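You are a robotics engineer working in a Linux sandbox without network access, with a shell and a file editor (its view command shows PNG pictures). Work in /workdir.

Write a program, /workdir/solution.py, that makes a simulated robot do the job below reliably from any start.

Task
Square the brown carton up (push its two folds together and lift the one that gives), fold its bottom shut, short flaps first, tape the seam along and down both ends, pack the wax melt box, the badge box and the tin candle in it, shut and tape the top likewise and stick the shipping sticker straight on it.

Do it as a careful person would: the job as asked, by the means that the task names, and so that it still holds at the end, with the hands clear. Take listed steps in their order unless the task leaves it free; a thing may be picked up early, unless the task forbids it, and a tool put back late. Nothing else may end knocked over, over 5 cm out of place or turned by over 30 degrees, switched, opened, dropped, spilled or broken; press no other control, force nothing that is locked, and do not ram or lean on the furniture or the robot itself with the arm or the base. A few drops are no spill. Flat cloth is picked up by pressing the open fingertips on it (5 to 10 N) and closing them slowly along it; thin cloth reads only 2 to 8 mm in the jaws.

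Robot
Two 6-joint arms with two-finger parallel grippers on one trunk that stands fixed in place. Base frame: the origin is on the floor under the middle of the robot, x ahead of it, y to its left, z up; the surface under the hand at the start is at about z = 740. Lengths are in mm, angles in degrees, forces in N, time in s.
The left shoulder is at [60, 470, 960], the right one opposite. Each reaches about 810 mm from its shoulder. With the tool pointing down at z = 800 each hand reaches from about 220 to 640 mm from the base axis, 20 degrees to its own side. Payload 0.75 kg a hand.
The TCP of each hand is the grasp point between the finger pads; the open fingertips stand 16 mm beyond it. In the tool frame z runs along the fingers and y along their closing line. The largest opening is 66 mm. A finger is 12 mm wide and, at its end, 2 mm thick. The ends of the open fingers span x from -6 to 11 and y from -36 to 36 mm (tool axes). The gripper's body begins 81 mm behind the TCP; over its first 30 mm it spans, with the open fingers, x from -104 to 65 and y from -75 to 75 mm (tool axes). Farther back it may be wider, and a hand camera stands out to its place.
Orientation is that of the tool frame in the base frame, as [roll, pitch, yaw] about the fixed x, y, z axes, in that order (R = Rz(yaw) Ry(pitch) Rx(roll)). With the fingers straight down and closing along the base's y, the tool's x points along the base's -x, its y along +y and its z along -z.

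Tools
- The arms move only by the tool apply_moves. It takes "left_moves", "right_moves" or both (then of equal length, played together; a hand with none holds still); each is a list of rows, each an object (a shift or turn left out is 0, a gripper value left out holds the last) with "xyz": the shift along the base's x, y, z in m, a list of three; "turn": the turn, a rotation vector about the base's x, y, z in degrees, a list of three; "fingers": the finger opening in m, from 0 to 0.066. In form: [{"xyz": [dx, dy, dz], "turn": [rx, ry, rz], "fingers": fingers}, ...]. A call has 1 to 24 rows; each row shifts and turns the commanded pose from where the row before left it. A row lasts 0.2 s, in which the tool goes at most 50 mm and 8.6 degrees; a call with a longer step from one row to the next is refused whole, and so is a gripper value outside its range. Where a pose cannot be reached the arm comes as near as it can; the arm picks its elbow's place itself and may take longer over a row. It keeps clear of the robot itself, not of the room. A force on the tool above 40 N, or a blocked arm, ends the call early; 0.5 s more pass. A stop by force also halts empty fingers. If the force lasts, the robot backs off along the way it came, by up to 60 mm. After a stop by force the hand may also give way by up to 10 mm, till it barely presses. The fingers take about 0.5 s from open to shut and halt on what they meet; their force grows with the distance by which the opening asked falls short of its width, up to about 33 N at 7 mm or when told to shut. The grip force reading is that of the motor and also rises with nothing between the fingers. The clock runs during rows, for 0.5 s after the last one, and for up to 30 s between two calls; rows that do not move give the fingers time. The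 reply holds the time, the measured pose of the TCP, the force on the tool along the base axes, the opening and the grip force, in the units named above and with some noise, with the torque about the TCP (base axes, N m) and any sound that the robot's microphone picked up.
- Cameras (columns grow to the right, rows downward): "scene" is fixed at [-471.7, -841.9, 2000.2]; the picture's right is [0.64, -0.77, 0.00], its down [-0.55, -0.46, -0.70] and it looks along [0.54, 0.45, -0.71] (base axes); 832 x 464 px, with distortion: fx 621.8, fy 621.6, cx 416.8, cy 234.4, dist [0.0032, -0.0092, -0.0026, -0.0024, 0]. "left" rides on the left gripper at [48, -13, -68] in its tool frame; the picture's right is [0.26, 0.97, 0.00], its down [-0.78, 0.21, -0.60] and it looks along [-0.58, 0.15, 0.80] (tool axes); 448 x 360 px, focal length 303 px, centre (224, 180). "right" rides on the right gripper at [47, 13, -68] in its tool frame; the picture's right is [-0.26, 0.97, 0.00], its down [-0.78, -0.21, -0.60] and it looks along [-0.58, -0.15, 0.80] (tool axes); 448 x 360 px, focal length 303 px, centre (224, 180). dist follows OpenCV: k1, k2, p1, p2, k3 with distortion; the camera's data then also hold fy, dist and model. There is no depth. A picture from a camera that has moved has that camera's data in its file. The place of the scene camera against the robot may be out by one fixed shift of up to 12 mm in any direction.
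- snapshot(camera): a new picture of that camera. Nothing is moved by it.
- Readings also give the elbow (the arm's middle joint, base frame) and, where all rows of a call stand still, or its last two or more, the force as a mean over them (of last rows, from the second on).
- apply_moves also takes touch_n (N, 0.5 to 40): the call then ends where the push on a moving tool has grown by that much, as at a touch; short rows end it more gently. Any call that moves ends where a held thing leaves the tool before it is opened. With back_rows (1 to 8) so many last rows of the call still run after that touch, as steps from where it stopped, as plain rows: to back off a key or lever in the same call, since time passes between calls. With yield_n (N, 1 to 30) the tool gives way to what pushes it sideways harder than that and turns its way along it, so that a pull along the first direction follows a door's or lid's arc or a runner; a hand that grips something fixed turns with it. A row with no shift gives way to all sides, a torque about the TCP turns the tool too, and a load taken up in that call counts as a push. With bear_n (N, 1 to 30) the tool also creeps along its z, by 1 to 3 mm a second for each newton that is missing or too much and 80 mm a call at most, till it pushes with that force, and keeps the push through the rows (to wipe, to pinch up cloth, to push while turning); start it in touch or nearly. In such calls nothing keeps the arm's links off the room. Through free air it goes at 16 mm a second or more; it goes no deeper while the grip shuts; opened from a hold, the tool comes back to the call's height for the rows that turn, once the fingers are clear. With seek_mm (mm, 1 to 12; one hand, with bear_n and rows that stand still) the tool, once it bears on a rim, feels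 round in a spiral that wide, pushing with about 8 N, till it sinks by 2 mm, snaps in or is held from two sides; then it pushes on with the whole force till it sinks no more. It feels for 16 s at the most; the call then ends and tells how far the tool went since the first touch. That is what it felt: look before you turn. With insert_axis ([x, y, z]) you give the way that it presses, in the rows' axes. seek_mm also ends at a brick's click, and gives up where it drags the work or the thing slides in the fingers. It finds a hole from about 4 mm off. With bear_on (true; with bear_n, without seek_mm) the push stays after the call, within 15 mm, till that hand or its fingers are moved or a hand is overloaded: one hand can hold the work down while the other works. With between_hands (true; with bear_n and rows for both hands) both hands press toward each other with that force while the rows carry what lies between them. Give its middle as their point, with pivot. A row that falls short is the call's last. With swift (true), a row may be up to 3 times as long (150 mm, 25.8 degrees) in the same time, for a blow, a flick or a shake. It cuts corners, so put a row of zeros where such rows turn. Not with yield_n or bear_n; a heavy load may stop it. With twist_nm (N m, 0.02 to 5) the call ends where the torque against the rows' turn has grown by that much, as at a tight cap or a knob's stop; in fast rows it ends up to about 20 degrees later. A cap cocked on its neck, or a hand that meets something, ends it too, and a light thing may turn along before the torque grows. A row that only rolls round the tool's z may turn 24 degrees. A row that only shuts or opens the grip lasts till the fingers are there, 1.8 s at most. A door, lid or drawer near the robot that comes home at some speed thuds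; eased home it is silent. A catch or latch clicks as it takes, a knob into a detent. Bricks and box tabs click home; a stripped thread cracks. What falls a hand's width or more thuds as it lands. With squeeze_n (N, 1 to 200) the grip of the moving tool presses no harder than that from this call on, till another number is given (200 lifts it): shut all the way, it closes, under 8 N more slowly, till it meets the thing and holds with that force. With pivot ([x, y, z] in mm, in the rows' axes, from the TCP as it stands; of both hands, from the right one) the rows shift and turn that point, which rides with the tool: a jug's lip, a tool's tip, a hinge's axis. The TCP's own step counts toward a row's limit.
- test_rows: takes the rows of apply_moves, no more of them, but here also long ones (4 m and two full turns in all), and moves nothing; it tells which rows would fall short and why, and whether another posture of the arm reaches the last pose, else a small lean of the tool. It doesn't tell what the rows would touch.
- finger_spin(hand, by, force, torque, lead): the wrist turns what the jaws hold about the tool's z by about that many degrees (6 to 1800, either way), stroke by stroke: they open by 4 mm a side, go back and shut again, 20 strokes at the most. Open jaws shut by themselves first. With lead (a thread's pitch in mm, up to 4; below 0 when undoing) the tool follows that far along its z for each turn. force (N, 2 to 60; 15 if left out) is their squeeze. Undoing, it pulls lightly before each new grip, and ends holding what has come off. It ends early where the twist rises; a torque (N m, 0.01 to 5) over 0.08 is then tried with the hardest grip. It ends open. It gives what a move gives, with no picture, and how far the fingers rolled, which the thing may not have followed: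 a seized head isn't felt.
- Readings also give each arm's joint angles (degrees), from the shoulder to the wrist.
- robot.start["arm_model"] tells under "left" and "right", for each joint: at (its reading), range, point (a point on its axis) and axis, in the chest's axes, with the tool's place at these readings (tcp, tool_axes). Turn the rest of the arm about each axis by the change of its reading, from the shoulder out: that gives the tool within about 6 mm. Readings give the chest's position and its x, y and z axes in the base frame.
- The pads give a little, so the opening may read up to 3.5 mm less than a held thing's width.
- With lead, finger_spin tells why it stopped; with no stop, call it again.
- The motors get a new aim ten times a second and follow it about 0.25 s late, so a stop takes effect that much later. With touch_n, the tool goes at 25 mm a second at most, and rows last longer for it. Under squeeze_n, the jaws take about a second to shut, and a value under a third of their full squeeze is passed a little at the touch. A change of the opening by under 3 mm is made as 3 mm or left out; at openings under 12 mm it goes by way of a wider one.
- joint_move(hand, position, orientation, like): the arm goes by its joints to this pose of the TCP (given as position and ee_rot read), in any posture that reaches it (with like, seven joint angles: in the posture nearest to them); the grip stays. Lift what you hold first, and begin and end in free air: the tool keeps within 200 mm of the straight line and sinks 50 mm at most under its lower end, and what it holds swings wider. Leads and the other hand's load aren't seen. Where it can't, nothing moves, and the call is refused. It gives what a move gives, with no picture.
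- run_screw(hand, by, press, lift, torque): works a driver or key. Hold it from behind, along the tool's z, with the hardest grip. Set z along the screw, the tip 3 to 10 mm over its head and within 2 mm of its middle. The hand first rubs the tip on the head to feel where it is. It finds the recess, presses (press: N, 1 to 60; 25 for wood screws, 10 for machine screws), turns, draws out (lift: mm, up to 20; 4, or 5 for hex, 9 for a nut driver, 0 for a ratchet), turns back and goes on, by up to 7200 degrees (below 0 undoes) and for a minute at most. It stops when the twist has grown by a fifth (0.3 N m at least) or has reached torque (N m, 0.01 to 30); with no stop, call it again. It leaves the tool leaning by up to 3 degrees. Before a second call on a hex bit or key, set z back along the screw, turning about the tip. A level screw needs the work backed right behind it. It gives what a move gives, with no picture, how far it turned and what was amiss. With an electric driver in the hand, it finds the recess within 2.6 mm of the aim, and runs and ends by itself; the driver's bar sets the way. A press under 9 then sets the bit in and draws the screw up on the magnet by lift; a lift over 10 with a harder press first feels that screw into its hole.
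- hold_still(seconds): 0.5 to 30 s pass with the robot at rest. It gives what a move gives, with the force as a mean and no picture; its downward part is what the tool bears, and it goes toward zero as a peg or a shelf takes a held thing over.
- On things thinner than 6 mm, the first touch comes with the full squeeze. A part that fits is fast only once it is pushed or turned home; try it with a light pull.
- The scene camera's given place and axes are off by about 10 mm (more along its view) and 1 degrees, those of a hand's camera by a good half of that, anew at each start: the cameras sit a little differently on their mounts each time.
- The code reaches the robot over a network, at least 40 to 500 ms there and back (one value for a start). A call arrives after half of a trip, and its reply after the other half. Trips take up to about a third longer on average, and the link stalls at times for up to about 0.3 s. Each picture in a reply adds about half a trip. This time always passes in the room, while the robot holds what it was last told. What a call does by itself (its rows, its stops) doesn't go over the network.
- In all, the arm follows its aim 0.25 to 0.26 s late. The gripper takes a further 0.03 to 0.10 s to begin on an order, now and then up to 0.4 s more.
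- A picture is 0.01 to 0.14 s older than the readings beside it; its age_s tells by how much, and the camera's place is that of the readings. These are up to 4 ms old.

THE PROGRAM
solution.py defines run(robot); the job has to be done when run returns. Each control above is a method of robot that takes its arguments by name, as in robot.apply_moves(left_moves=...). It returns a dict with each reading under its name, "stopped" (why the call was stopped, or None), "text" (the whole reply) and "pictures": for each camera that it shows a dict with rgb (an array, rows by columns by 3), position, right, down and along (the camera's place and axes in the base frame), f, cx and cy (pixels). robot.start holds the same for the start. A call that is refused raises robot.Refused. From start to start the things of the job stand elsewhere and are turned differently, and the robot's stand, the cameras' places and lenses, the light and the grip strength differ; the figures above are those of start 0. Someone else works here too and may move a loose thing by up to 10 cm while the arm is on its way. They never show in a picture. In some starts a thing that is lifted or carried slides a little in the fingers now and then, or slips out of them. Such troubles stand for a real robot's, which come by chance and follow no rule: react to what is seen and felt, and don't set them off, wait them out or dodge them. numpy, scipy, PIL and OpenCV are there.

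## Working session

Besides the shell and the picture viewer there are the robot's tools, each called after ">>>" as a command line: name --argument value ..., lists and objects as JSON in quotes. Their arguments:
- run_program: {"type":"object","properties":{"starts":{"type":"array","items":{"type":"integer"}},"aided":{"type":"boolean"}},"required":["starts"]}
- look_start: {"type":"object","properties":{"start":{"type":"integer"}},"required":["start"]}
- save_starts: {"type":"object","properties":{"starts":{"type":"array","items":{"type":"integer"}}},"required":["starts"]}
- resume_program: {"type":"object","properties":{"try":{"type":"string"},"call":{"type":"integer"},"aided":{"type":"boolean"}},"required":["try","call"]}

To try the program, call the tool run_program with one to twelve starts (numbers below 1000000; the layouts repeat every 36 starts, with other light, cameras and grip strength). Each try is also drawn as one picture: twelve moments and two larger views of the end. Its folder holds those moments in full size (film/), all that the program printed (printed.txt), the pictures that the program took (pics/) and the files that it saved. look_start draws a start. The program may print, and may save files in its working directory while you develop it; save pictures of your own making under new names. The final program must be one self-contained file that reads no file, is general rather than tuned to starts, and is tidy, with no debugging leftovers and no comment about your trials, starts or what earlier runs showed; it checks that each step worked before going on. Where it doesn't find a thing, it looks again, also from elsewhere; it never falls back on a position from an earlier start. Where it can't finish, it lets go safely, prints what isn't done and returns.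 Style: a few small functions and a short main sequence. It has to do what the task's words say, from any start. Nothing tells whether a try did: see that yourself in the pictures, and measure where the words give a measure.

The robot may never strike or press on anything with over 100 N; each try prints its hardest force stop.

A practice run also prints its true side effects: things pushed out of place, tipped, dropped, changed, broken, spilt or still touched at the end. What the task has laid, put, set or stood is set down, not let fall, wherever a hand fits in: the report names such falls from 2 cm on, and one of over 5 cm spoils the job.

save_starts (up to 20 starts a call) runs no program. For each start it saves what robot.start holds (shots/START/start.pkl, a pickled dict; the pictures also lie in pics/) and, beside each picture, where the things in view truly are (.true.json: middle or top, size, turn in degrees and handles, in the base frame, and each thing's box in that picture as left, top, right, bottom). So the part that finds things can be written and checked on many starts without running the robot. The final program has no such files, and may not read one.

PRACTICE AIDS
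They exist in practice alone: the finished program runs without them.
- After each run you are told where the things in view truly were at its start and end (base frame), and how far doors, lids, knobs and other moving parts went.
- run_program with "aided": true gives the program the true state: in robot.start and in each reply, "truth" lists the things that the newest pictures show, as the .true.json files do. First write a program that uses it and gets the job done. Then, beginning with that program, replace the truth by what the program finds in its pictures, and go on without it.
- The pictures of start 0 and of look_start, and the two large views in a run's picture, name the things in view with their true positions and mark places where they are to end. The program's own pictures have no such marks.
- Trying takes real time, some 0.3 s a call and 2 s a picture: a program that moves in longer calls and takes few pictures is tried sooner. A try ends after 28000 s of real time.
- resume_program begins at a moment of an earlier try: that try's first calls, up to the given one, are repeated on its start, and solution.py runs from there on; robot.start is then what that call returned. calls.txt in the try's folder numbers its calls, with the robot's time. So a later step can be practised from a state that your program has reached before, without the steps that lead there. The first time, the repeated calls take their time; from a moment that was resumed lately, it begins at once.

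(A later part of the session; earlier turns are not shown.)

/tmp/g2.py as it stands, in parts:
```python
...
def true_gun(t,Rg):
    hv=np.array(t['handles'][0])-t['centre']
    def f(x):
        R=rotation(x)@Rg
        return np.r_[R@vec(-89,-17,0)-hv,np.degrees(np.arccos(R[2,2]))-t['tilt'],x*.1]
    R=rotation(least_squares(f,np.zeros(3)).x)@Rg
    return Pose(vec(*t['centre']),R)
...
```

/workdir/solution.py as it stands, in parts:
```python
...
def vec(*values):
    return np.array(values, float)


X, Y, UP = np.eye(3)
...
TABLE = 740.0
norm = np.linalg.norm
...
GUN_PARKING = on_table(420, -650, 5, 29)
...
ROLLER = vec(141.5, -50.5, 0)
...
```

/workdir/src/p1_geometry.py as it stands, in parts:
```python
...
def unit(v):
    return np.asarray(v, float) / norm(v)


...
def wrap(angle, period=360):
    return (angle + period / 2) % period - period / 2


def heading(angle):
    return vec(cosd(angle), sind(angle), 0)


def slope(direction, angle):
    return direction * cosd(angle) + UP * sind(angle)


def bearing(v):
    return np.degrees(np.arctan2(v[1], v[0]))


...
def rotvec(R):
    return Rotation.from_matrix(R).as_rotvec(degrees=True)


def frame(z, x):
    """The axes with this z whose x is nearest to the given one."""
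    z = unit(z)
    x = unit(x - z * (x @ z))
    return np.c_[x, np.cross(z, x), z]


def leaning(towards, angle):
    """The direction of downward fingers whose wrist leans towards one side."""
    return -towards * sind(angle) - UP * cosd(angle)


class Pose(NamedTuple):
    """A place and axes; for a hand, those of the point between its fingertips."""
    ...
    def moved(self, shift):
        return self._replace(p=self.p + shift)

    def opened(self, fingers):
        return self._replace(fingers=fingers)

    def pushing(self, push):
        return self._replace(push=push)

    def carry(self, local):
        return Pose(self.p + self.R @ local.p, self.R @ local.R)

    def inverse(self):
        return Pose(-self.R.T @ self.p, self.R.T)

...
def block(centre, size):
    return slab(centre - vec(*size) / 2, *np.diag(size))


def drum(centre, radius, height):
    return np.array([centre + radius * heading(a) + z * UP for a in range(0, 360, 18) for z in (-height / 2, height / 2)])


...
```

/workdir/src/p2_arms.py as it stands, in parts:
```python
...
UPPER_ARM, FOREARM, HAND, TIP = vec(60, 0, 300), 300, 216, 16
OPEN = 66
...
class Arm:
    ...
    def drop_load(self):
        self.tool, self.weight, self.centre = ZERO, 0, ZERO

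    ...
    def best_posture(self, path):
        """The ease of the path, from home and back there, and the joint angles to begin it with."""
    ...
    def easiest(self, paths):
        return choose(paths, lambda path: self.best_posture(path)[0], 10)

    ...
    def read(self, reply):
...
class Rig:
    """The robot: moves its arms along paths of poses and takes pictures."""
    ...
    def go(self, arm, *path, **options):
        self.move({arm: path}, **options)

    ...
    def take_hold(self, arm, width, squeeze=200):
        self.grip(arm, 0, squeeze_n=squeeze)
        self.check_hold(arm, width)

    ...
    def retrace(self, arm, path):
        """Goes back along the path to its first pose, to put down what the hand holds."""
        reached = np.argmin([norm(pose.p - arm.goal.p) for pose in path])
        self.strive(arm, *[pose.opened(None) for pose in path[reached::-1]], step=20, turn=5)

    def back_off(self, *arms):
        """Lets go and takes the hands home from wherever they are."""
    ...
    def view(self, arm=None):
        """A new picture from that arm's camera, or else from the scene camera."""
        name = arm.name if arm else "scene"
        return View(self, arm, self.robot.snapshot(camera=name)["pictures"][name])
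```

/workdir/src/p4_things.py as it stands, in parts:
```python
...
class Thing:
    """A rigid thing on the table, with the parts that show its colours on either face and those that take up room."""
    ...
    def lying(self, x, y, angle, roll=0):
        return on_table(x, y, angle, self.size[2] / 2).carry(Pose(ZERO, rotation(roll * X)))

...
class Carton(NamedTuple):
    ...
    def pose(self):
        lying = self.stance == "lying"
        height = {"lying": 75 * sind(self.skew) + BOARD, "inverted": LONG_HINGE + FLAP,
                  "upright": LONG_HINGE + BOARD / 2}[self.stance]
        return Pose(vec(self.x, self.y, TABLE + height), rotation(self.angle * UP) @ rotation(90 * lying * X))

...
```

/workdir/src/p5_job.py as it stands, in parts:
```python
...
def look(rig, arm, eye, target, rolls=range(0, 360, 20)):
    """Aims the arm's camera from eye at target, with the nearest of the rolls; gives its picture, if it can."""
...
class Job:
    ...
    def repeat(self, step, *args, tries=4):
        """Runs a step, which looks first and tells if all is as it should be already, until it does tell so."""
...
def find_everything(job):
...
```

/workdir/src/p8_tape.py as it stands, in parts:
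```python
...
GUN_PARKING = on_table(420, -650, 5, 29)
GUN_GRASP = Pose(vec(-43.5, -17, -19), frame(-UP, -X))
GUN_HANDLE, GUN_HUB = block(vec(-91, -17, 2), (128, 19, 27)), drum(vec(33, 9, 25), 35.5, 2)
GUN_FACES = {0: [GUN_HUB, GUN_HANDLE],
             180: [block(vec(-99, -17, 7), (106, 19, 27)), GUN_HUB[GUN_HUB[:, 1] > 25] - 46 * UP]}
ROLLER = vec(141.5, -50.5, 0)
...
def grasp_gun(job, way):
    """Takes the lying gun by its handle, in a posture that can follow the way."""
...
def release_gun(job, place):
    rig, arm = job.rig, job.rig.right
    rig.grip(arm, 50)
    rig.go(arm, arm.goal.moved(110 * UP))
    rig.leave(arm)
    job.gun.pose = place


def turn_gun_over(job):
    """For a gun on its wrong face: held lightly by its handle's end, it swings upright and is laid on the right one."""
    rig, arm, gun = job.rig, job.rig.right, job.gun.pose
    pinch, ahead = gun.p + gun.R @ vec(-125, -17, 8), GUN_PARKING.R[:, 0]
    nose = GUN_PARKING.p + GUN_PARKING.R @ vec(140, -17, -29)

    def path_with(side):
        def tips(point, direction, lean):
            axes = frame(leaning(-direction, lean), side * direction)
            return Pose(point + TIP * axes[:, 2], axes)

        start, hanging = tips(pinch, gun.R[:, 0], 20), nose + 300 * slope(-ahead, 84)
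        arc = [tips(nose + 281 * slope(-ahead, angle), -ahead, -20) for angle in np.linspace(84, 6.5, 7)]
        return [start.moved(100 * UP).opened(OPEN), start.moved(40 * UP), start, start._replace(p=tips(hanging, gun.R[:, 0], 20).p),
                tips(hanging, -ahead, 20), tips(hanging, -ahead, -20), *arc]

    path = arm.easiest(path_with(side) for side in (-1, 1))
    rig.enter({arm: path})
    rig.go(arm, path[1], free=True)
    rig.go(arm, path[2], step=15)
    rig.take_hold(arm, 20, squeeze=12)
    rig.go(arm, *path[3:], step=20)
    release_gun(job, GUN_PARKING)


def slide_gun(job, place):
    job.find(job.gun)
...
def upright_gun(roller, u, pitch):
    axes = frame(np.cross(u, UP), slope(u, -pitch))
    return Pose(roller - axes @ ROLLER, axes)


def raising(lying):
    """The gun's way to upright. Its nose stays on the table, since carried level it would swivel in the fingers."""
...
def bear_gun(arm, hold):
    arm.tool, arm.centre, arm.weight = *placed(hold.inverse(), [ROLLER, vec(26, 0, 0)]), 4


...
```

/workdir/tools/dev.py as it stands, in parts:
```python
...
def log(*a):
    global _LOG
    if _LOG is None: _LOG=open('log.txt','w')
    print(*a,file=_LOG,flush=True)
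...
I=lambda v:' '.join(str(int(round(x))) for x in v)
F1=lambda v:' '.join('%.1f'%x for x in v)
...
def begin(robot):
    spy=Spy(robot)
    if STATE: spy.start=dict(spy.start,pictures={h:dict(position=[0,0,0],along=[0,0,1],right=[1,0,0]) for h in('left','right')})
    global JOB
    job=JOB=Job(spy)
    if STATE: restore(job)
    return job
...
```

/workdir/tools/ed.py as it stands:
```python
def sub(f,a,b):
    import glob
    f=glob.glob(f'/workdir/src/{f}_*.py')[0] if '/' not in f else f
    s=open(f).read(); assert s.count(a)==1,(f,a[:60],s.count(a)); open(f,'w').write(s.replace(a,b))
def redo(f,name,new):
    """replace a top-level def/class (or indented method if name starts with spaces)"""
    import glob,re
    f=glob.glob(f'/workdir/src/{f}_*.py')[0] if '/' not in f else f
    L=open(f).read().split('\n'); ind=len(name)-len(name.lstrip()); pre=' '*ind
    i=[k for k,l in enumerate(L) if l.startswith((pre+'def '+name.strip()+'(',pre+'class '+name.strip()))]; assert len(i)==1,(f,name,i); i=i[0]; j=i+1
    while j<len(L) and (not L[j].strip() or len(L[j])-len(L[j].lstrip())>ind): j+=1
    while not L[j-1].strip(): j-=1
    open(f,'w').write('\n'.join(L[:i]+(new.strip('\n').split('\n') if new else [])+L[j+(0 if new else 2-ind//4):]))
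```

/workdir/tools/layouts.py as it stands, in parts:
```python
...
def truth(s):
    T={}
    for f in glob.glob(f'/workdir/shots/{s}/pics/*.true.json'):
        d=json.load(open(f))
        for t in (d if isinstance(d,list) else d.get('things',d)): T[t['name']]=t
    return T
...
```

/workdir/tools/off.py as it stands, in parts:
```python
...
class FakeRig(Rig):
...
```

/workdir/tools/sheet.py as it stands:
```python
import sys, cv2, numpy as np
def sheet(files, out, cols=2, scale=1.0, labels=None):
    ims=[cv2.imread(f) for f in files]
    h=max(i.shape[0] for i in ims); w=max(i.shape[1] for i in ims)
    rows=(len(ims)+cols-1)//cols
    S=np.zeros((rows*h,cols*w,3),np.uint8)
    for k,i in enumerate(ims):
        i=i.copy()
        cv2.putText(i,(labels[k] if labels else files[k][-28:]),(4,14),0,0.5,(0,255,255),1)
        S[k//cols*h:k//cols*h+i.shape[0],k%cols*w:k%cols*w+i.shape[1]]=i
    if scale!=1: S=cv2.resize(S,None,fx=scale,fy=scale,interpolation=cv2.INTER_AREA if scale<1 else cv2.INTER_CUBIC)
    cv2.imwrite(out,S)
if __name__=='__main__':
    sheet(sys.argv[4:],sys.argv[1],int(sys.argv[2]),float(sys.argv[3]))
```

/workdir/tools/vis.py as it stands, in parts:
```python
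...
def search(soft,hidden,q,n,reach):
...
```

```bash
cd /workdir; cat > tools/x7.py <<'E'
def inhand(job,hold,tag):
    rig=job.rig; v=rig.view(rig.right); t=v.truth.get('red tape gun'); g=rig.right.pose.carry(hold.inverse())
    if t: p,R=true_gun(t,g.R); log('  ## ',tag,'roller err (gun axes)',F1(g.R.T@(p-g.p-g.R@ROLLER)),'turn',F1(rotvec(g.R.T@R)))
def run(robot):
    global GUN_GRASP
    job=begin(robot); rig=job.rig; arm=rig.right
    find_everything(job)
    for slant,x,z in ((15,-52,-20),(0,-43.5,-19),(23,-58,-21)):
        GUN_GRASP=hold=Pose(vec(x,-17,z),frame(leaning(X,slant),-X)); log('==== slant',slant)
        try:
            job.repeat(slide_gun,GUN_PARKING)
            grasp_gun(job,[p.carry(hold) for p in raising(job.gun.pose)[:2]]); inhand(job,hold,'lying')
            way=raising(job.gun.pose); bear_gun(arm,hold)
            at=lambda h:upright_gun(vec(500,-520,TABLE+h),heading(-40),42).carry(hold)
            rig.go(arm,*[p.carry(hold) for p in way[1:]],at(40),step=20,turn=5,free=True); inhand(job,hold,'up')
            rig.go(arm,at(13),step=8); out=[]
            for f in range(0,25,3):
                rig.go(arm,at(13).pushing(-f*UP),step=5); g=arm.pose.carry(hold.inverse())
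                out.append(f'{f}: M{g.R[:,2]@arm.torque:.2f} h{(g.p+g.R@ROLLER)[2]-TABLE:.0f} op{arm.opening}')
                if f in(9,18): inhand(job,hold,f'push {f}')
            log('  ## ',' | '.join(out))
            rig.go(arm,at(40),step=8); inhand(job,hold,'after')
            rig.retrace(arm,[p.carry(hold) for p in way]); arm.drop_load(); release_gun(job,way[0])
        except Trouble: rig.back_off(arm)
    GUN_GRASP=Pose(vec(-52,-17,-20),frame(leaning(X,15),-X)); log('==== page')
    try:
        job.repeat(slide_gun,GUN_PARKING); turn_gun_over(job); job.repeat(slide_gun,GUN_PARKING)
    except Trouble: pass
    log('==== end',robot and job.rig.robot.last['time'])
E
tools/bd x=x7; python3 - <<'E'
exec(open('/workdir/tools/off.py').read())
rig=FakeRig(); rig.right.home=vec(360,-400,1030)
class J: pass
job=J(); job.rig=rig; job.gun=Thing("tape gun", ("red",), (306, 125, 58), 360, GUN_FACES)
class Stop(Exception): pass
def enter(paths):
    for a,p in paths.items(): print(round(a.best_posture(p)[0]),end=' ')
    raise Stop
rig.enter=enter
for xy in ((420,-650),(490,-580),(500,-400),(330,-450)):
  for yaw in range(-180,180,30):
    job.gun.pose=job.gun.lying(*xy,yaw+5,180)
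    try: turn_gun_over(job)
    except Stop: pass
  print()
E
```

```text
-999 -999 -999 -999 -999 -999 -999 -999 -999 -999 -999 -999 
-999 -999 -999 -999 -999 -999 -999 -999 -999 -999 -999 -999 
-999 -999 -999 -999 -999 -999 -999 -999 -999 -999 -999 -999 
-999 -999 -999 -999 -999 -999 -999 -999 -999 -999 -999 -999 
```

```bash
cd /workdir; cat > /tmp/e.py <<'E'
exec(open('/workdir/tools/ed.py').read())
sub('p8','''        start, hanging = tips(pinch, gun.R[:, 0], 20), nose + 300 * slope(-ahead, 84)
        arc = [tips(nose + 281 * slope(-ahead, angle), -ahead, -20) for angle in np.linspace(84, 6.5, 7)]
        return [start.moved(100 * UP).opened(OPEN), start.moved(40 * UP), start, start._replace(p=tips(hanging, gun.R[:, 0], 20).p),
                tips(hanging, -ahead, 20), tips(hanging, -ahead, -20), *arc]

    path = arm.easiest(path_with(side) for side in (-1, 1))
''','''        start, turn = tips(pinch, gun.R[:, 0], 20), wrap(bearing(-ahead) - bearing(gun.R[:, 0])) + more
        hanging = [tips(vec(420, -590, TABLE + 300), heading(bearing(gun.R[:, 0]) + part * turn), lean)
                   for part, lean in ((0, 20), (0, 0), (1 / 3, 0), (2 / 3, 0), (1, 0), (1, -20))]
        arc = [tips(nose + length * slope(-ahead, angle), -ahead, -20)
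               for length, angle in [(300, 84), *[(281, angle) for angle in np.linspace(84, 6.5, 7)]]]
        return [start.moved(100 * UP).opened(OPEN), start.moved(40 * UP), start, *hanging, *arc]

    path = arm.easiest(path_with(side, more) for more in (0, 360, -360) for side in (-1, 1))
''')
sub('p8','def path_with(side):\n        def tips(point','def path_with(side, more):\n        def tips(point')
E
python3 /tmp/e.py; cat > tools/x8.py <<'E'
exec(open('/workdir/tools/off.py').read())
rig=FakeRig(); rig.right.home=vec(360,-400,1030)
class J: pass
job=J(); job.rig=rig; job.gun=Thing("tape gun", ("red",), (306, 125, 58), 360, GUN_FACES)
class Stop(Exception): pass
def enter(paths):
    for a,p in paths.items(): print(round(a.best_posture(p)[0]),end=' ')
    raise Stop
rig.enter=enter
for xy in ((420,-650),(490,-580),(500,-400),(330,-450)):
  for yaw in range(-180,180,30):
    job.gun.pose=job.gun.lying(*xy,yaw+5,180)
    try: turn_gun_over(job)
    except Stop: pass
  print()
E
python3 tools/x8.py
```

```text
6 14 14 14 10 -4 -5 14 14 14 9 -2 
-999 -7 14 14 14 0 -5 14 14 14 -2 -999 
-999 -999 4 14 14 2 -4 7 14 14 14 -999 
14 14 14 14 14 2 -7 11 14 14 14 14 
```

```bash
cd /workdir; cat > /tmp/e.py <<'E'
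exec(open('/workdir/tools/ed.py').read())
sub('p8','def path_with(side, more):','def path_with(side, more, slant):')
sub('p8','start, turn = tips(pinch, gun.R[:, 0], 20),','start, turn = tips(pinch, gun.R[:, 0], slant),')
sub('p8','for part, lean in ((0, 20), (0, 0), (1 / 3, 0), (2 / 3, 0), (1, 0), (1, -20))]','for part, lean in ((0, 0), (1 / 3, 0), (2 / 3, 0), (1, 0), (1, -20))]')
sub('p8','path_with(side, more) for more in (0, 360, -360) for side in (-1, 1))','path_with(side, more, slant) for slant in (0, 20, -20) for more in (0, 360, -360) for side in (-1, 1))')
E
python3 /tmp/e.py; python3 tools/x8.py; tools/bd x=x7
```

```text
14 14 14 14 14 -4 -5 14 14 14 14 14 
12 14 14 14 14 2 -5 14 14 14 14 12 
11 12 14 14 14 2 -4 14 14 14 14 14 
14 14 14 14 14 2 -4 11 12 14 14 14 
```

```bash
cd /workdir; cat > /tmp/e.py <<'E'
exec(open('/workdir/tools/ed.py').read())
redo('p8','turn_gun_over','''
def turn_gun_over(job):
    """For a gun on its wrong face: held lightly by its handle's end, it swings upright and is laid on the right one."""
    rig, arm, gun = job.rig, job.rig.right, job.gun.pose

    def path_with(slant, angle, side):
        def tips(point, towards, lean):
            axes = frame(leaning(heading(towards), lean), side * heading(towards))
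            return Pose(point + TIP * axes[:, 2], axes)

        first, last = bearing(gun.R[:, 0]), angle + 180
        start, nose = tips(gun.p + gun.R @ vec(-125, -17, 8), first, slant), vec(420, -630, TABLE) + 130 * heading(angle)
        hanging = [tips(vec(420, -590, TABLE + 300), first + part * wrap(last - first), lean)
                   for part, lean in ((0, 0), (.5, 0), (1, -15), (1, 20))]
        arc = [tips(nose + length * slope(heading(last), tilt), last, 20)
               for length, tilt in [(300, 84), *[(281, tilt) for tilt in np.linspace(84, 6.5, 7)]]]
        return [start.moved(100 * UP).opened(OPEN), start.moved(40 * UP), start, *hanging, *arc]

    path = arm.easiest(path_with(*option) for option in itertools.product((0, -20, 20), (5, 45, -35), (-1, 1)))
    rig.enter({arm: path})
    rig.go(arm, path[1], free=True)
    rig.go(arm, path[2], step=15)
    rig.take_hold(arm, 20, squeeze=12)
    rig.go(arm, *path[3:], step=20)
    release_gun(job, GUN_PARKING)
''')
sub('/workdir/tools/x7.py','job.repeat(slide_gun,GUN_PARKING); turn_gun_over(job); job.repeat','job.repeat(slide_gun,GUN_PARKING); turn_gun_over(job); job.repeat')
E
python3 /tmp/e.py; python3 tools/x8.py; tools/bd x=x7
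```

```text
11 11 11 11 11 18 20 11 11 11 11 11 
11 11 11 11 11 24 23 11 11 11 11 11 
11 11 11 11 11 28 24 11 11 11 11 11 
11 11 11 11 11 11 20 11 11 11 11 11 
```

>>> run_program --starts '[33,24]' --aided true

```text
start 33: the program ran to its end; ended at 237 s after 167 calls; force stops 1, the hardest at 40 N; side effects: none; picture: runs/083_start33/film.png
truly, at the start (base frame, mm): brown carton middle [469.0, -5.0, 742.0], turned -90.0 degrees; wax melt box middle [469.0, 180.0, 756.0], turned 0.0 degrees; brown carton inside top [424.0, -5.0, 818.0], turned -90.0 degrees; badge box middle [612.0, 133.0, 754.0], turned 179.0 degrees; tin candle middle [457.0, 272.0, 758.0], turned 40.0 degrees; shipping sticker middle [554.0, 290.0, 815.0], turned -90.0 degrees; brown carton front bottom flap middle [380.0, -5.0, 742.0], turned to 0.0 degrees (shut 90.0, open 0.0); brown carton back bottom flap middle [380.0, -155.0, 751.0], turned to 0.0 degrees (shut 90.0, open 0.0); brown carton left bottom flap middle [384.0, 25.0, 748.0], turned to 0.0 degrees (shut 90.0, open 0.0); label feeder middle [580.0, 290.0, 777.0], turned -90.0 degrees; brown carton right bottom flap middle [384.0, -185.0, 744.0], turned to -0.0 degrees (shut 90.0, open 0.0); brown carton left wall middle [469.0, 25.0, 748.0], turned to 2.0 degrees (shut 90.0, open 0.0); brown carton back wall middle [469.0, -155.0, 751.0], turned to 178.0 degrees (shut 90.0, open 0.0); brown carton right wall middle [469.0, -185.0, 744.0], turned to 2.0 degrees (shut 90.0, open 0.0); brown carton left top flap middle [554.0, 25.0, 748.0], turned to 0.0 degrees (shut 90.0, open 0.0); brown carton front top flap middle [558.0, -5.0, 742.0], turned to 0.0 degrees (shut 90.0, open 0.0)
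truly, at the end (base frame, mm): brown carton middle [469.0, -5.0, 742.0], turned -90.0 degrees; wax melt box middle [469.0, 180.0, 756.0], turned 0.0 degrees; brown carton inside top [424.0, -5.0, 818.0], turned -90.0 degrees; badge box middle [612.0, 133.0, 754.0], turned 179.0 degrees; tin candle middle [457.0, 272.0, 758.0], turned 40.0 degrees; shipping sticker middle [554.0, 290.0, 815.0], turned -90.0 degrees; red tape gun middle [350.0, -583.0, 767.0], turned 83.0 degrees; label feeder middle [580.0, 290.0, 777.0], turned -90.0 degrees; brown carton left bottom flap middle [384.0, 25.0, 748.0], turned to 0.0 degrees (shut 90.0, open 0.0); brown carton left wall middle [469.0, 25.0, 748.0], turned to 2.0 degrees (shut 90.0, open 0.0); brown carton front bottom flap middle [380.0, -5.0, 742.0], turned to 0.0 degrees (shut 90.0, open 0.0); brown carton left top flap middle [554.0, 25.0, 748.0], turned to 0.0 degrees (shut 90.0, open 0.0)
truly, parts that move: brown carton front bottom flap turns from 90 (shut) to 0 (open) degrees: 0 at the start, 0 to 0 on the way, 0 at the end; brown carton back bottom flap turns from 90 (shut) to 0 (open) degrees: 0 at the start, 0 to 0 on the way, 0 at the end; brown carton left bottom flap turns from 90 (shut) to 0 (open) degrees: 0 at the start, 0 to 0 on the way, 0 at the end; brown carton right bottom flap turns from 90 (shut) to 0 (open) degrees: -0 at the start, -0 to -0 on the way, -0 at the end; brown carton left wall turns from 90 (shut) to 0 (open) degrees: 2 at the start, 2 to 2 on the way, 2 at the end; brown carton back wall turns from 90 (shut) to 0 (open) degrees: 178 at the start, 178 to 178 on the way, 178 at the end; brown carton right wall turns from 90 (shut) to 0 (open) degrees: 2 at the start, 2 to 2 on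 the way, 2 at the end; brown carton left top flap turns from 90 (shut) to 0 (open) degrees: 0 at the start, 0 to 0 on the way, 0 at the end

start 24: the program ran to its end; ended at 347 s after 194 calls; force stops 1, the hardest at 44 N; side effects: none; picture: runs/083_start24/film.png
truly, at the start (base frame, mm): brown carton middle [446.0, -269.0, 742.0], turned -83.0 degrees; wax melt box middle [330.0, -53.0, 756.0], turned 80.0 degrees; brown carton inside top [402.0, -275.0, 818.0], turned -83.0 degrees; badge box middle [289.0, 175.0, 754.0], turned 50.0 degrees; tin candle middle [234.0, 43.0, 758.0], turned 156.0 degrees; shipping sticker middle [387.0, 119.0, 815.0], turned -96.0 degrees; label feeder middle [413.0, 117.0, 777.0], turned -96.0 degrees; brown carton left bottom flap middle [358.0, -250.0, 748.0], turned to 0.0 degrees (shut 90.0, open 0.0); brown carton front bottom flap middle [358.0, -280.0, 742.0], turned to 0.0 degrees (shut 90.0, open 0.0); brown carton left wall middle [442.0, -239.0, 748.0], turned to 2.0 degrees (shut 90.0, open 0.0); brown carton back bottom flap middle [376.0, -429.0, 751.0], turned to 0.0 degrees (shut 90.0, open 0.0); brown carton left top flap middle [527.0, -229.0, 748.0], turned to 0.0 degrees (shut 90.0, open 0.0); brown carton back wall middle [464.0, -418.0, 751.0], turned to 178.0 degrees (shut 90.0, open 0.0); brown carton front top flap middle [534.0, -258.0, 742.0], turned to 0.0 degrees (shut 90.0, open 0.0); brown carton right bottom flap middle [384.0, -458.0, 744.0], turned to -0.0 degrees (shut 90.0, open 0.0); brown carton right wall middle [468.0, -448.0, 744.0], turned to 2.0 degrees (shut 90.0, open 0.0)
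truly, at the end (base frame, mm): wax melt box middle [330.0, -53.0, 756.0], turned 80.0 degrees; brown carton inside top [419.0, -245.0, 818.0], turned -93.0 degrees; badge box middle [289.0, 175.0, 754.0], turned 50.0 degrees; tin candle middle [234.0, 43.0, 758.0], turned 156.0 degrees; shipping sticker middle [387.0, 119.0, 815.0], turned -96.0 degrees; red tape gun middle [316.0, -648.0, 769.0], turned 105.0 degrees; label feeder middle [413.0, 117.0, 777.0], turned -96.0 degrees; brown carton right bottom flap middle [368.0, -422.0, 744.0], turned to -0.0 degrees (shut 90.0, open 0.0); brown carton right wall middle [453.0, -427.0, 744.0], turned to 2.0 degrees (shut 90.0, open 0.0); brown carton back bottom flap middle [366.0, -392.0, 751.0], turned to 0.0 degrees (shut 90.0, open 0.0); brown carton back wall middle [455.0, -397.0, 751.0], turned to 178.0 degrees (shut 90.0, open 0.0); brown carton right top flap middle [538.0, -432.0, 744.0], turned to 0.0 degrees (shut 90.0, open 0.0); brown carton back top flap middle [544.0, -402.0, 751.0], turned to 0.0 degrees (shut 90.0, open 0.0)
truly, parts that move: brown carton left bottom flap turns from 90 (shut) to 0 (open) degrees: 0 at the start, 0 to 0 on the way, 0 at the end; brown carton front bottom flap turns from 90 (shut) to 0 (open) degrees: 0 at the start, 0 to 0 on the way, 0 at the end; brown carton left wall turns from 90 (shut) to 0 (open) degrees: 2 at the start, 2 to 2 on the way, 2 at the end; brown carton back bottom flap turns from 90 (shut) to 0 (open) degrees: 0 at the start, 0 to 0 on the way, 0 at the end; brown carton left top flap turns from 90 (shut) to 0 (open) degrees: 0 at the start, 0 to 0 on the way, 0 at the end; brown carton back wall turns from 90 (shut) to 0 (open) degrees: 178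 at the start, 178 to 178 on the way, 178 at the end; brown carton front top flap turns from 90 (shut) to 0 (open) degrees: 0 at the start, 0 to 0 on the way, 0 at the end; brown carton right bottom flap turns from 90 (shut) to 0 (open) degrees: -0 at the start, -0 to -0 on the way, -0 at the end
```

```bash
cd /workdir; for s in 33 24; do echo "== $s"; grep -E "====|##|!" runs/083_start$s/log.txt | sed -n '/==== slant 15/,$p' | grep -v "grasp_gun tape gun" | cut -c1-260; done
```

```text
== 33
==== slant 15
  ## [43] find tape gun 488.5 -415.0 11.2 9.0 | true ([483.0, -416.0, 769.0], 10.0, 0)
  ## [57] find tape gun 427.1 -645.0 5.9 8.9 | true ([421.0, -646.0, 769.0], 5.0, 0)
  ##  lying roller err (gun axes) -3.4 -2.3 1.1 turn -0.2 -0.2 -1.2
  ##  up roller err (gun axes) -0.3 -1.2 -4.6 turn -0.2 2.1 0.0
  ##  push 9 roller err (gun axes) -0.5 -1.0 -6.0 turn -0.9 2.6 -0.0
  ##  push 18 roller err (gun axes) 0.2 4.4 -5.6 turn -0.0 2.3 1.6
  ##  0: M-0.22 h12 op21.6 | 3: M-0.08 h12 op21.6 | 6: M0.16 h12 op21.6 | 9: M0.39 h12 op21.6 | 12: M0.51 h11 op21.6 | 15: M0.62 h10 op21.6 | 18: M0.68 h9 op21.6 | 21: M0.80 h7 op21.9 | 24: M0.93 h5 op22.1
  ##  after roller err (gun axes) 0.0 0.8 -5.0 turn -0.2 2.4 0.5
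==== slant 0
  ## [100] find tape gun 434.2 -647.0 5.6 9.0 | true ([428.0, -648.0, 769.0], 5.0, 0)
  ##  lying roller err (gun axes) -10.3 -2.0 -0.1 turn 0.2 0.1 -1.2
  ##  up roller err (gun axes) -7.6 -1.8 -4.6 turn 0.2 2.3 -0.1
  ##  push 9 roller err (gun axes) -7.7 -2.3 -3.3 turn -0.0 2.0 -0.4
  ##  push 18 roller err (gun axes) -7.0 0.7 -3.9 turn 0.5 2.0 0.5
  ##  0: M-0.27 h13 op21.9 | 3: M-0.25 h13 op21.9 | 6: M-0.12 h8 op21.9 | 9: M0.08 h8 op21.9 | 12: M0.21 h8 op21.9 | 15: M0.37 h8 op21.9 | 18: M0.51 h6 op21.9 | 21: M0.63 h6 op21.9 | 24: M0.66 h5 op21.9
  ##  after roller err (gun axes) -7.4 -0.6 -4.3 turn -0.3 2.2 0.2
==== slant 23
  ## [143] find tape gun 431.7 -646.2 7.9 8.9 | true ([426.0, -647.0, 769.0], 7.0, 0)
      ! stopped in row 1 (right hand): the force on the tool passed its limit at 40 N (the readings are from after the stop); the commanded pose is now the measured one
  ## TROUBLE a move was stopped: stopped in row 1 (right hand): the force on the tool passed its limit at 40 N (the readings are from after the stop); the commanded pose is now the measured one
==== page
  ## [159] find tape gun 438.7 -647.3 6.3 9.0 | true ([432.0, -648.0, 769.0], 5.0, 0)
      ! stopped in row 15 (right hand): the held thing left the tool; the commanded pose is now the measured one
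  ## TROUBLE a move was stopped: stopped in row 15 (right hand): the held thing left the tool; the commanded pose is now the measured one
==== end 237.1
== 24
==== slant 15
  ## [43] find tape gun 409.3 -618.1 -3.4 9.2 | true ([406.0, -620.0, 769.0], -3.0, 0)
  ## [57] find tape gun 420.3 -644.1 6.1 9.2 | true ([417.0, -646.0, 769.0], 6.0, 0)
  ##  lying roller err (gun axes) -1.6 -0.5 1.5 turn 0.1 -0.3 -0.5
  ##  up roller err (gun axes) -2.3 -1.3 -11.9 turn -0.3 3.9 -0.6
  ##  push 9 roller err (gun axes) -1.5 5.5 -12.2 turn -0.9 3.9 1.4
  ##  push 18 roller err (gun axes) -1.3 14.3 -12.5 turn 0.7 3.6 4.0
  ##  0: M0.17 h17 op21.6 | 3: M0.36 h16 op21.6 | 6: M0.39 h16 op21.6 | 9: M0.59 h14 op21.8 | 12: M0.69 h12 op21.8 | 15: M0.74 h10 op22.1 | 18: M0.72 h8 op22.4 | 21: M0.74 h5 op22.7 | 24: M0.83 h3 op23.0
  ##  after roller err (gun axes) -1.6 -0.5 -14.0 turn -0.1 4.4 -0.3
==== slant 0
  ## [100] find tape gun 426.0 -642.6 6.0 9.1 | true ([422.0, -644.0, 769.0], 6.0, 0)
  ##  lying roller err (gun axes) -4.9 2.8 1.1 turn 0.1 -0.0 0.4
  ##  up roller err (gun axes) -4.9 0.1 -14.2 turn -0.6 5.0 0.0
  ##  push 9 roller err (gun axes) -5.2 1.3 -13.6 turn -0.1 4.6 0.2
  ##  push 18 roller err (gun axes) -4.3 11.2 -12.8 turn 0.2 4.4 3.3
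  ##  0: M-0.03 h16 op21.8 | 3: M0.23 h15 op21.8 | 6: M0.25 h15 op21.8 | 9: M0.51 h13 op21.8 | 12: M0.59 h12 op22.1 | 15: M0.58 h11 op22.1 | 18: M0.65 h8 op22.4 | 21: M0.71 h4 op22.7 | 24: M0.76 h1 op23.0
  ##  after roller err (gun axes) -5.3 -0.6 -14.5 turn -0.1 5.1 -0.3
==== slant 23
  ## [143] find tape gun 427.0 -643.3 5.7 9.1 | true ([424.0, -645.0, 769.0], 6.0, 0)
  ##  lying roller err (gun axes) -1.0 -8.1 -2.3 turn 0.0 0.2 -2.7
  ##  up roller err (gun axes) -0.7 0.7 -11.1 turn -0.7 2.8 0.1
  ##  push 9 roller err (gun axes) -0.1 7.0 -11.0 turn -0.2 2.7 1.9
  ##  push 18 roller err (gun axes) 0.7 15.7 -14.2 turn 0.6 3.5 4.2
  ##  0: M0.36 h17 op21.6 | 3: M0.43 h16 op21.6 | 6: M0.55 h15 op21.8 | 9: M0.57 h14 op21.8 | 12: M0.70 h12 op22.1 | 15: M0.69 h11 op22.1 | 18: M0.69 h8 op22.4 | 21: M0.89 h6 op22.7 | 24: M0.93 h4 op23.0
  ##  after roller err (gun axes) -1.1 0.2 -17.7 turn -0.2 4.7 -0.2
==== page
  ## [186] find tape gun 434.9 -643.4 5.2 9.2 | true ([432.0, -645.0, 769.0], 5.0, 0)
      ! stopped in row 17 (right hand): the force on the tool passed its limit at 44 N (the readings are from after the stop); the commanded pose is now the measured one
  ## TROUBLE a move was stopped: stopped in row 17 (right hand): the force on the tool passed its limit at 44 N (the readings are from after the stop); the commanded pose is now the measured one
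==== end 346.9
```

```bash
cd /workdir; for s in 33 24; do sed -n '/==== page/,$p' runs/083_start$s/log.txt | cut -c1-130 | head -12; done; cat runs/08[1-3]_*/log.txt | grep -E "tape gun [0-9]" | python3 -c "
import sys,re,numpy as np
E=[]
for l in sys.stdin:
    m=re.search(r'(\w+) tape gun (\S+) (\S+) (\S+) .*true \(\[(\S+), (\S+), \S+\], (\S+), (\S+)\)',l)
    if m:
        x,y,a,X,Y,A,t=map(float,m.groups()[1:]); c,s=np.cos(np.radians(A)),np.sin(np.radians(A)); E.append((m[1]=='grasp_gun',(x-X)*c+(y-Y)*s,-(x-X)*s+(y-Y)*c,a-A))
E=np.array(E); E=E[abs(E[:,1:]).max(1)<20]
for k in (0,1): e=E[E[:,0]==k][:,1:]; print(k,len(e),e.mean(0).round(1),e.std(0).round(1))"
```

```text
==== page
[157] jump r 405 -553 1022 q -5 14 81 -16 108 -5
  ## [159] find tape gun 438.7 -647.3 6.3 9.0 | true ([432.0, -648.0, 769.0], 5.0, 0)
[160] jump r 362 -402 1030 q 14 -10 104 -2 86 6
[161] enter r 313.7 -678.3 860.8 e -2.6 -0.3 -0.2 F -1 2 -1 P 0 0 0  op 66.0 q -39 4 122 -1 53 -47
[162] turn_gun_over r 317.4 -679.3 803.3 e 1.1 -1.3 2.3 F 0 -1 2 P 0 0 0  op 66.0 q -39 12 126 -2 41 -46
[163] turn_gun_over r 317.7 -677.8 760.0 e 1.4 0.1 -1.0 F 1 -1 1 P 0 0 0  op 66.0 q -39 19 126 -1 34 -47
[164] take_hold r 315.5 -676.4 758.2 e -0.8 1.5 -2.8 F 0 0 2 P 0 0 0  op 22.1 q -39 20 127 -1 33 -46
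      ! stopped in row 15 (right hand): the held thing left the tool; the commanded pose is now the measured one
  ## TROUBLE a move was stopped: stopped in row 15 (right hand): the held thing left the tool; the commanded pose is now the measu
[167] turn_gun_over r 355.0 -695.6 883.8 e -0.0 -0.0 -0.0 F 0 0 1 P 0 0 0  op 26.0 q -49 10 113 22 60 72
==== end 237.1
==== page
[184] jump r 401 -551 1017 q -5 13 82 -15 107 -5
  ## [186] find tape gun 434.9 -643.4 5.2 9.2 | true ([432.0, -645.0, 769.0], 5.0, 0)
[187] jump r 361 -401 1030 q 14 -10 103 -2 86 5
[188] enter r 310.5 -673.9 859.5 e -1.4 -2.2 -1.5 F -1 2 1 P 0 0 0  op 65.8 q -39 4 123 -1 53 -47
[189] turn_gun_over r 313.0 -672.2 804.3 e 1.1 -0.5 3.3 F 0 -1 1 P 0 0 0  op 65.8 q -38 12 126 -1 42 -47
[190] turn_gun_over r 312.6 -672.4 758.4 e 0.7 -0.7 -2.6 F 1 0 1 P 0 0 0  op 65.8 q -38 19 127 -1 33 -47
[191] take_hold r 312.1 -671.7 756.5 e 0.1 -0.1 -4.5 F 2 0 4 P 0 0 0  op 22.1 q -38 19 127 -1 33 -47
      ! stopped in row 17 (right hand): the force on the tool passed its limit at 44 N (the readings are from after the stop); the
  ## TROUBLE a move was stopped: stopped in row 17 (right hand): the force on the tool passed its limit at 44 N (the readings are 
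[194] turn_gun_over r 355.2 -713.5 900.6 e -0.0 -0.0 -0.0 F 0 0 -1 P 0 0 0  op 53.8 q -51 9 110 23 62 73
==== end 346.9
0 76 [4.9 0.9 0.2] [3.1 2.7 0.7]
1 35 [4.8 1.2 0.5] [5.2 2.1 0.9]
```

```bash
cd /workdir; ls runs/083_start24/film; tail -5 runs/083_start24/calls.txt | cut -c1-200; python3 -c "
import cv2,glob,numpy as np
o=[]
for s in (24,33):
    f=sorted(glob.glob(f'runs/083_start{s}/film/*'))
    print([ (x.split('/')[-1],cv2.imread(x).shape) for x in f[-3:]])
    o.append(np.hstack([cv2.resize(cv2.imread(x),(640,400)) for x in f[-2:]]))
cv2.imwrite('view/a.png',np.vstack(o))"
```

```text
00_0s.png
01_19s.png
02_41s.png
03_62s.png
04_98s.png
05_115s.png
06_150s.png
07_177s.png
08_208s.png
09_249s.png
10_287s.png
11_347s.png
190 326.8 s apply_moves
191 330.9 s apply_moves
192 336.6 s apply_moves
193 342.8 s apply_moves
194 346.9 s apply_moves
[('09_249s.png', (400, 640, 3)), ('10_287s.png', (400, 640, 3)), ('11_347s.png', (400, 640, 3))]
[('09_190s.png', (400, 640, 3)), ('10_209s.png', (400, 640, 3)), ('11_237s.png', (400, 640, 3))]
```

View /workdir/view/a.png

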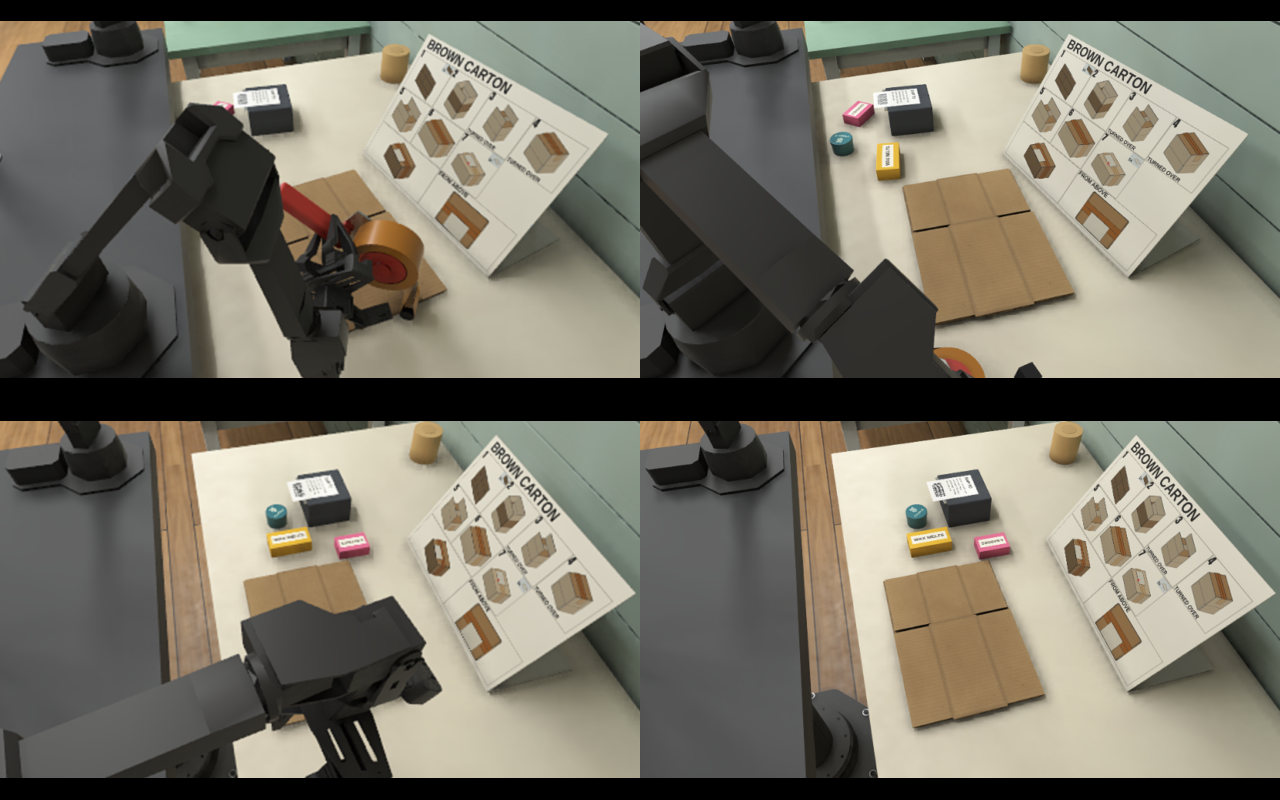

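```bash
cd /workdir; cat > /tmp/e.py <<'E'
exec(open('/workdir/tools/ed.py').read())
sub('p8','GUN_GRASP = Pose(vec(-43.5, -17, -19), frame(-UP, -X))','GUN_GRASP = Pose(vec(-52, -17, -20), frame(leaning(X, 13), -X))')
sub('p8','block(vec(-91, -17, 2), (128, 19, 27)), drum(vec(33, 9, 25), 35.5, 2)','block(vec(-86, -16, 2), (128, 19, 27)), drum(vec(38, 10, 25), 35.5, 2)')
sub('p8','GUN_HUB[GUN_HUB[:, 1] > 25] - 46 * UP]','GUN_HUB[GUN_HUB[:, 1] > 26] - vec(5, 1, 46)]')
E
python3 /tmp/e.py
cat > tools/x7.py <<'E'
def run(robot):
    job=begin(robot); rig=job.rig; arm=rig.right
    find_everything(job); job.repeat(slide_gun,GUN_PARKING); log('==== page')
    look(rig,rig.left,vec(380,-100,1000),vec(420,-620,880))
    go=Rig.go
    def stepwise(s,a,*path,**k):
        if len(path)<8: return go(s,a,*path,**k)
        for p in path:
            go(s,a,p,**k); t=s.view(rig.left).truth.get('red tape gun')
            if t:
                h=vec(*t['handles'][0]); d=unit(t['centre']-h); log('  ## gun',t['centre'],t['yaw'],t['tilt'],'dir',I(100*d),'pinch-handle along',I([(a.pose.p-h)@d,norm(np.cross(a.pose.p-h,d))]),'hand',I(100*a.pose.R[:,2]))
    Rig.go=stepwise
    try: turn_gun_over(job)
    except Trouble: rig.view(rig.left)
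    log('==== end',robot and job.rig.robot.last['time'])
E
tools/bd x=x7
```

```text
(no output)
```

>>> run_program --starts '[24]' --aided true

```text
start 24: the program ran to its end; ended at 159 s after 84 calls; force stops 1, the hardest at 47 N; side effects: order gun is still touched; picture: runs/084_start24/film.png
truly, at the start (base frame, mm): brown carton middle [446.0, -269.0, 742.0], turned -83.0 degrees; wax melt box middle [330.0, -53.0, 756.0], turned 80.0 degrees; brown carton inside top [402.0, -275.0, 818.0], turned -83.0 degrees; badge box middle [289.0, 175.0, 754.0], turned 50.0 degrees; tin candle middle [234.0, 43.0, 758.0], turned 156.0 degrees; shipping sticker middle [387.0, 119.0, 815.0], turned -96.0 degrees; label feeder middle [413.0, 117.0, 777.0], turned -96.0 degrees; brown carton left bottom flap middle [358.0, -250.0, 748.0], turned to 0.0 degrees (shut 90.0, open 0.0); brown carton front bottom flap middle [358.0, -280.0, 742.0], turned to 0.0 degrees (shut 90.0, open 0.0); brown carton left wall middle [442.0, -239.0, 748.0], turned to 2.0 degrees (shut 90.0, open 0.0); brown carton back bottom flap middle [376.0, -429.0, 751.0], turned to 0.0 degrees (shut 90.0, open 0.0); brown carton left top flap middle [527.0, -229.0, 748.0], turned to 0.0 degrees (shut 90.0, open 0.0); brown carton back wall middle [464.0, -418.0, 751.0], turned to 178.0 degrees (shut 90.0, open 0.0); brown carton front top flap middle [534.0, -258.0, 742.0], turned to 0.0 degrees (shut 90.0, open 0.0); brown carton right bottom flap middle [384.0, -458.0, 744.0], turned to -0.0 degrees (shut 90.0, open 0.0); brown carton right wall middle [468.0, -448.0, 744.0], turned to 2.0 degrees (shut 90.0, open 0.0)
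truly, at the end (base frame, mm): wax melt box middle [330.0, -53.0, 756.0], turned 80.0 degrees; brown carton inside top [421.0, -249.0, 818.0], turned -94.0 degrees; badge box middle [289.0, 175.0, 754.0], turned 50.0 degrees; tin candle middle [234.0, 43.0, 758.0], turned 156.0 degrees; shipping sticker middle [387.0, 119.0, 815.0], turned -96.0 degrees; red tape gun middle [307.0, -649.0, 825.0], turned 131.0 degrees; brown carton left bottom flap middle [383.0, -216.0, 748.0], turned to 0.0 degrees (shut 90.0, open 0.0); brown carton front bottom flap middle [377.0, -246.0, 742.0], turned to 0.0 degrees (shut 90.0, open 0.0); brown carton left wall middle [468.0, -222.0, 748.0], turned to 2.0 degrees (shut 90.0, open 0.0); brown carton left top flap middle [552.0, -228.0, 748.0], turned to 0.0 degrees (shut 90.0, open 0.0); brown carton front top flap middle [554.0, -259.0, 742.0], turned to 0.0 degrees (shut 90.0, open 0.0); brown carton back bottom flap middle [366.0, -395.0, 751.0], turned to 0.0 degrees (shut 90.0, open 0.0); brown carton back wall middle [454.0, -402.0, 751.0], turned to 178.0 degrees (shut 90.0, open 0.0); brown carton right bottom flap middle [368.0, -426.0, 744.0], turned to 0.0 degrees (shut 90.0, open 0.0); brown carton right wall middle [452.0, -432.0, 744.0], turned to 2.0 degrees (shut 90.0, open 0.0); brown carton back top flap middle [543.0, -408.0, 751.0], turned to 0.0 degrees (shut 90.0, open 0.0)
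truly, parts that move: brown carton left bottom flap turns from 90 (shut) to 0 (open) degrees: 0 at the start, 0 to 0 on the way, 0 at the end; brown carton front bottom flap turns from 90 (shut) to 0 (open) degrees: 0 at the start, 0 to 0 on the way, 0 at the end; brown carton left wall turns from 90 (shut) to 0 (open) degrees: 2 at the start, 2 to 2 on the way, 2 at the end; brown carton back bottom flap turns from 90 (shut) to 0 (open) degrees: 0 at the start, 0 to 0 on the way, 0 at the end; brown carton left top flap turns from 90 (shut) to 0 (open) degrees: 0 at the start, 0 to 0 on the way, 0 at the end; brown carton back wall turns from 90 (shut) to 0 (open) degrees: 178 at the start, 178 to 178 on the way, 178 at the end; brown carton front top flap turns from 90 (shut) to 0 (open) degrees: 0 at the start, 0 to 0 on the way, 0 at the end; brown carton right bottom flap turns from 90 (shut) to 0 (open) degrees: -0 at the start, -0 to -0 on the way, 0 at the end
```

```bash
cd /workdir; sed -n '/==== page/,$p' runs/084_start24/log.txt | sed 's/ e [-0-9. ]* F / F /; s/ P 0 0 0//; s/turn_gun_over//' | cut -c1-150 | tail -32; ls runs/084_start24 | grep _left | tail -14 | tr '\n' ' '; python3 tools/show.py 084 4 360 61-85l
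```

```text
==== page
[58] jump l 391 -195 981 q 67 45 56 147 -19 127
[60] jump r 361 -401 1030 q 14 -10 103 -2 87 5
[61] enter r 297.2 -674.3 860.7 F -2 2 0  op 65.8 q -40 2 125 -1 53 -49
[62] stepwise r 298.7 -676.5 802.9 F 0 0 0  op 65.8 q -40 10 128 -2 41 -50
[63] stepwise r 297.7 -675.7 760.8 F 1 -1 1  op 65.8 q -40 17 129 -2 33 -49
[64] stepwise r 297.2 -675.2 760.0 F 1 -1 4  op 21.8 q -41 17 130 -1 33 -49
[65] stepwise r 418.7 -590.1 1017.8 F -3 1 -4  op 22.1 q -18 3 90 -1 86 -27
  ## gun [440.0, -570.0, 893.0] 7.0 78 dir 18 21 -96 pinch-handle along -32 7 hand -1 1 -100
[67] stepwise r 419.9 -589.1 1019.0 F -2 1 -3  op 21.8 q -18 4 90 -1 87 43
  ## gun [442.0, -603.0, 893.0] -67.0 80 dir 23 -8 -97 pinch-handle along -33 8 hand -1 0 -100
[69] stepwise r 417.6 -593.2 1019.4 F -4 0 -4  op 21.8 q -12 9 85 -14 95 120
  ## gun [408.0, -623.0, 892.0] -139.0 78 dir -3 -26 -96 pinch-handle along -36 7 hand -19 -18 -97
[71] stepwise r 421.6 -589.7 1022.5 F 3 -2 -1  op 22.1 q -28 -1 98 18 78 101
  ## gun [440.0, -592.0, 894.0] 49.0 95 dir 19 -6 -98 pinch-handle along -35 9 hand 24 24 -94
[73] stepwise r 493.0 -559.3 1019.0 F -3 2 -2  op 22.4 q -20 8 86 17 77 110
  ## gun [487.0, -577.0, 891.0] -166.0 84 dir 1 -16 -99 pinch-handle along -34 8 hand 24 24 -94
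[75] stepwise r 495.5 -556.6 1004.9 F 1 -1 8  op 25.2 q -20 9 89 18 74 110
  ## gun [469.0, -568.0, 881.0] 176.0 80 dir -14 -12 -98 pinch-handle along -32 10 hand 25 24 -94
[77] stepwise r 453.6 -596.9 991.4 F 4 -2 4  op 29.1 q -27 5 97 19 72 101
  ## gun [416.0, -596.0, 871.0] 162.0 80 dir -21 -2 -98 pinch-handle along -31 12 hand 26 24 -94
[79] stepwise r 410.6 -638.7 964.5 F 4 -2 2  op 35.3 q -36 4 103 20 71 90
  ## gun [356.0, -620.0, 851.0] 153.0 80 dir -35 12 -93 pinch-handle along -31 12 hand 25 24 -94
[81] stepwise r 379.8 -674.7 930.3 F 3 -2 16  op 42.3 q -44 5 108 22 66 81
  ## gun [311.0, -633.0, 829.0] 144.0 82 dir -46 28 -84 pinch-handle along -34 13 hand 27 24 -93
      ! stopped in row 4 (right hand): the force on the tool passed its limit at 47 N (the readings are from after the stop); the commanded pose is no
  ## TROUBLE a move was stopped: stopped in row 4 (right hand): the force on the tool passed its limit at 47 N (the readings are from after the stop);
[83] stepwise r 365.6 -712.9 914.2 F 0 0 2  op 54.3 q -50 7 110 24 61 76
==== end 158.1
v017_left.png v033_left.png v035_left.png v059_left.png v066_left.png v068_left.png v070_left.png v072_left.png v074_left.png v076_left.png v078_left.png v080_left.png v082_left.png v084_left.png 
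```

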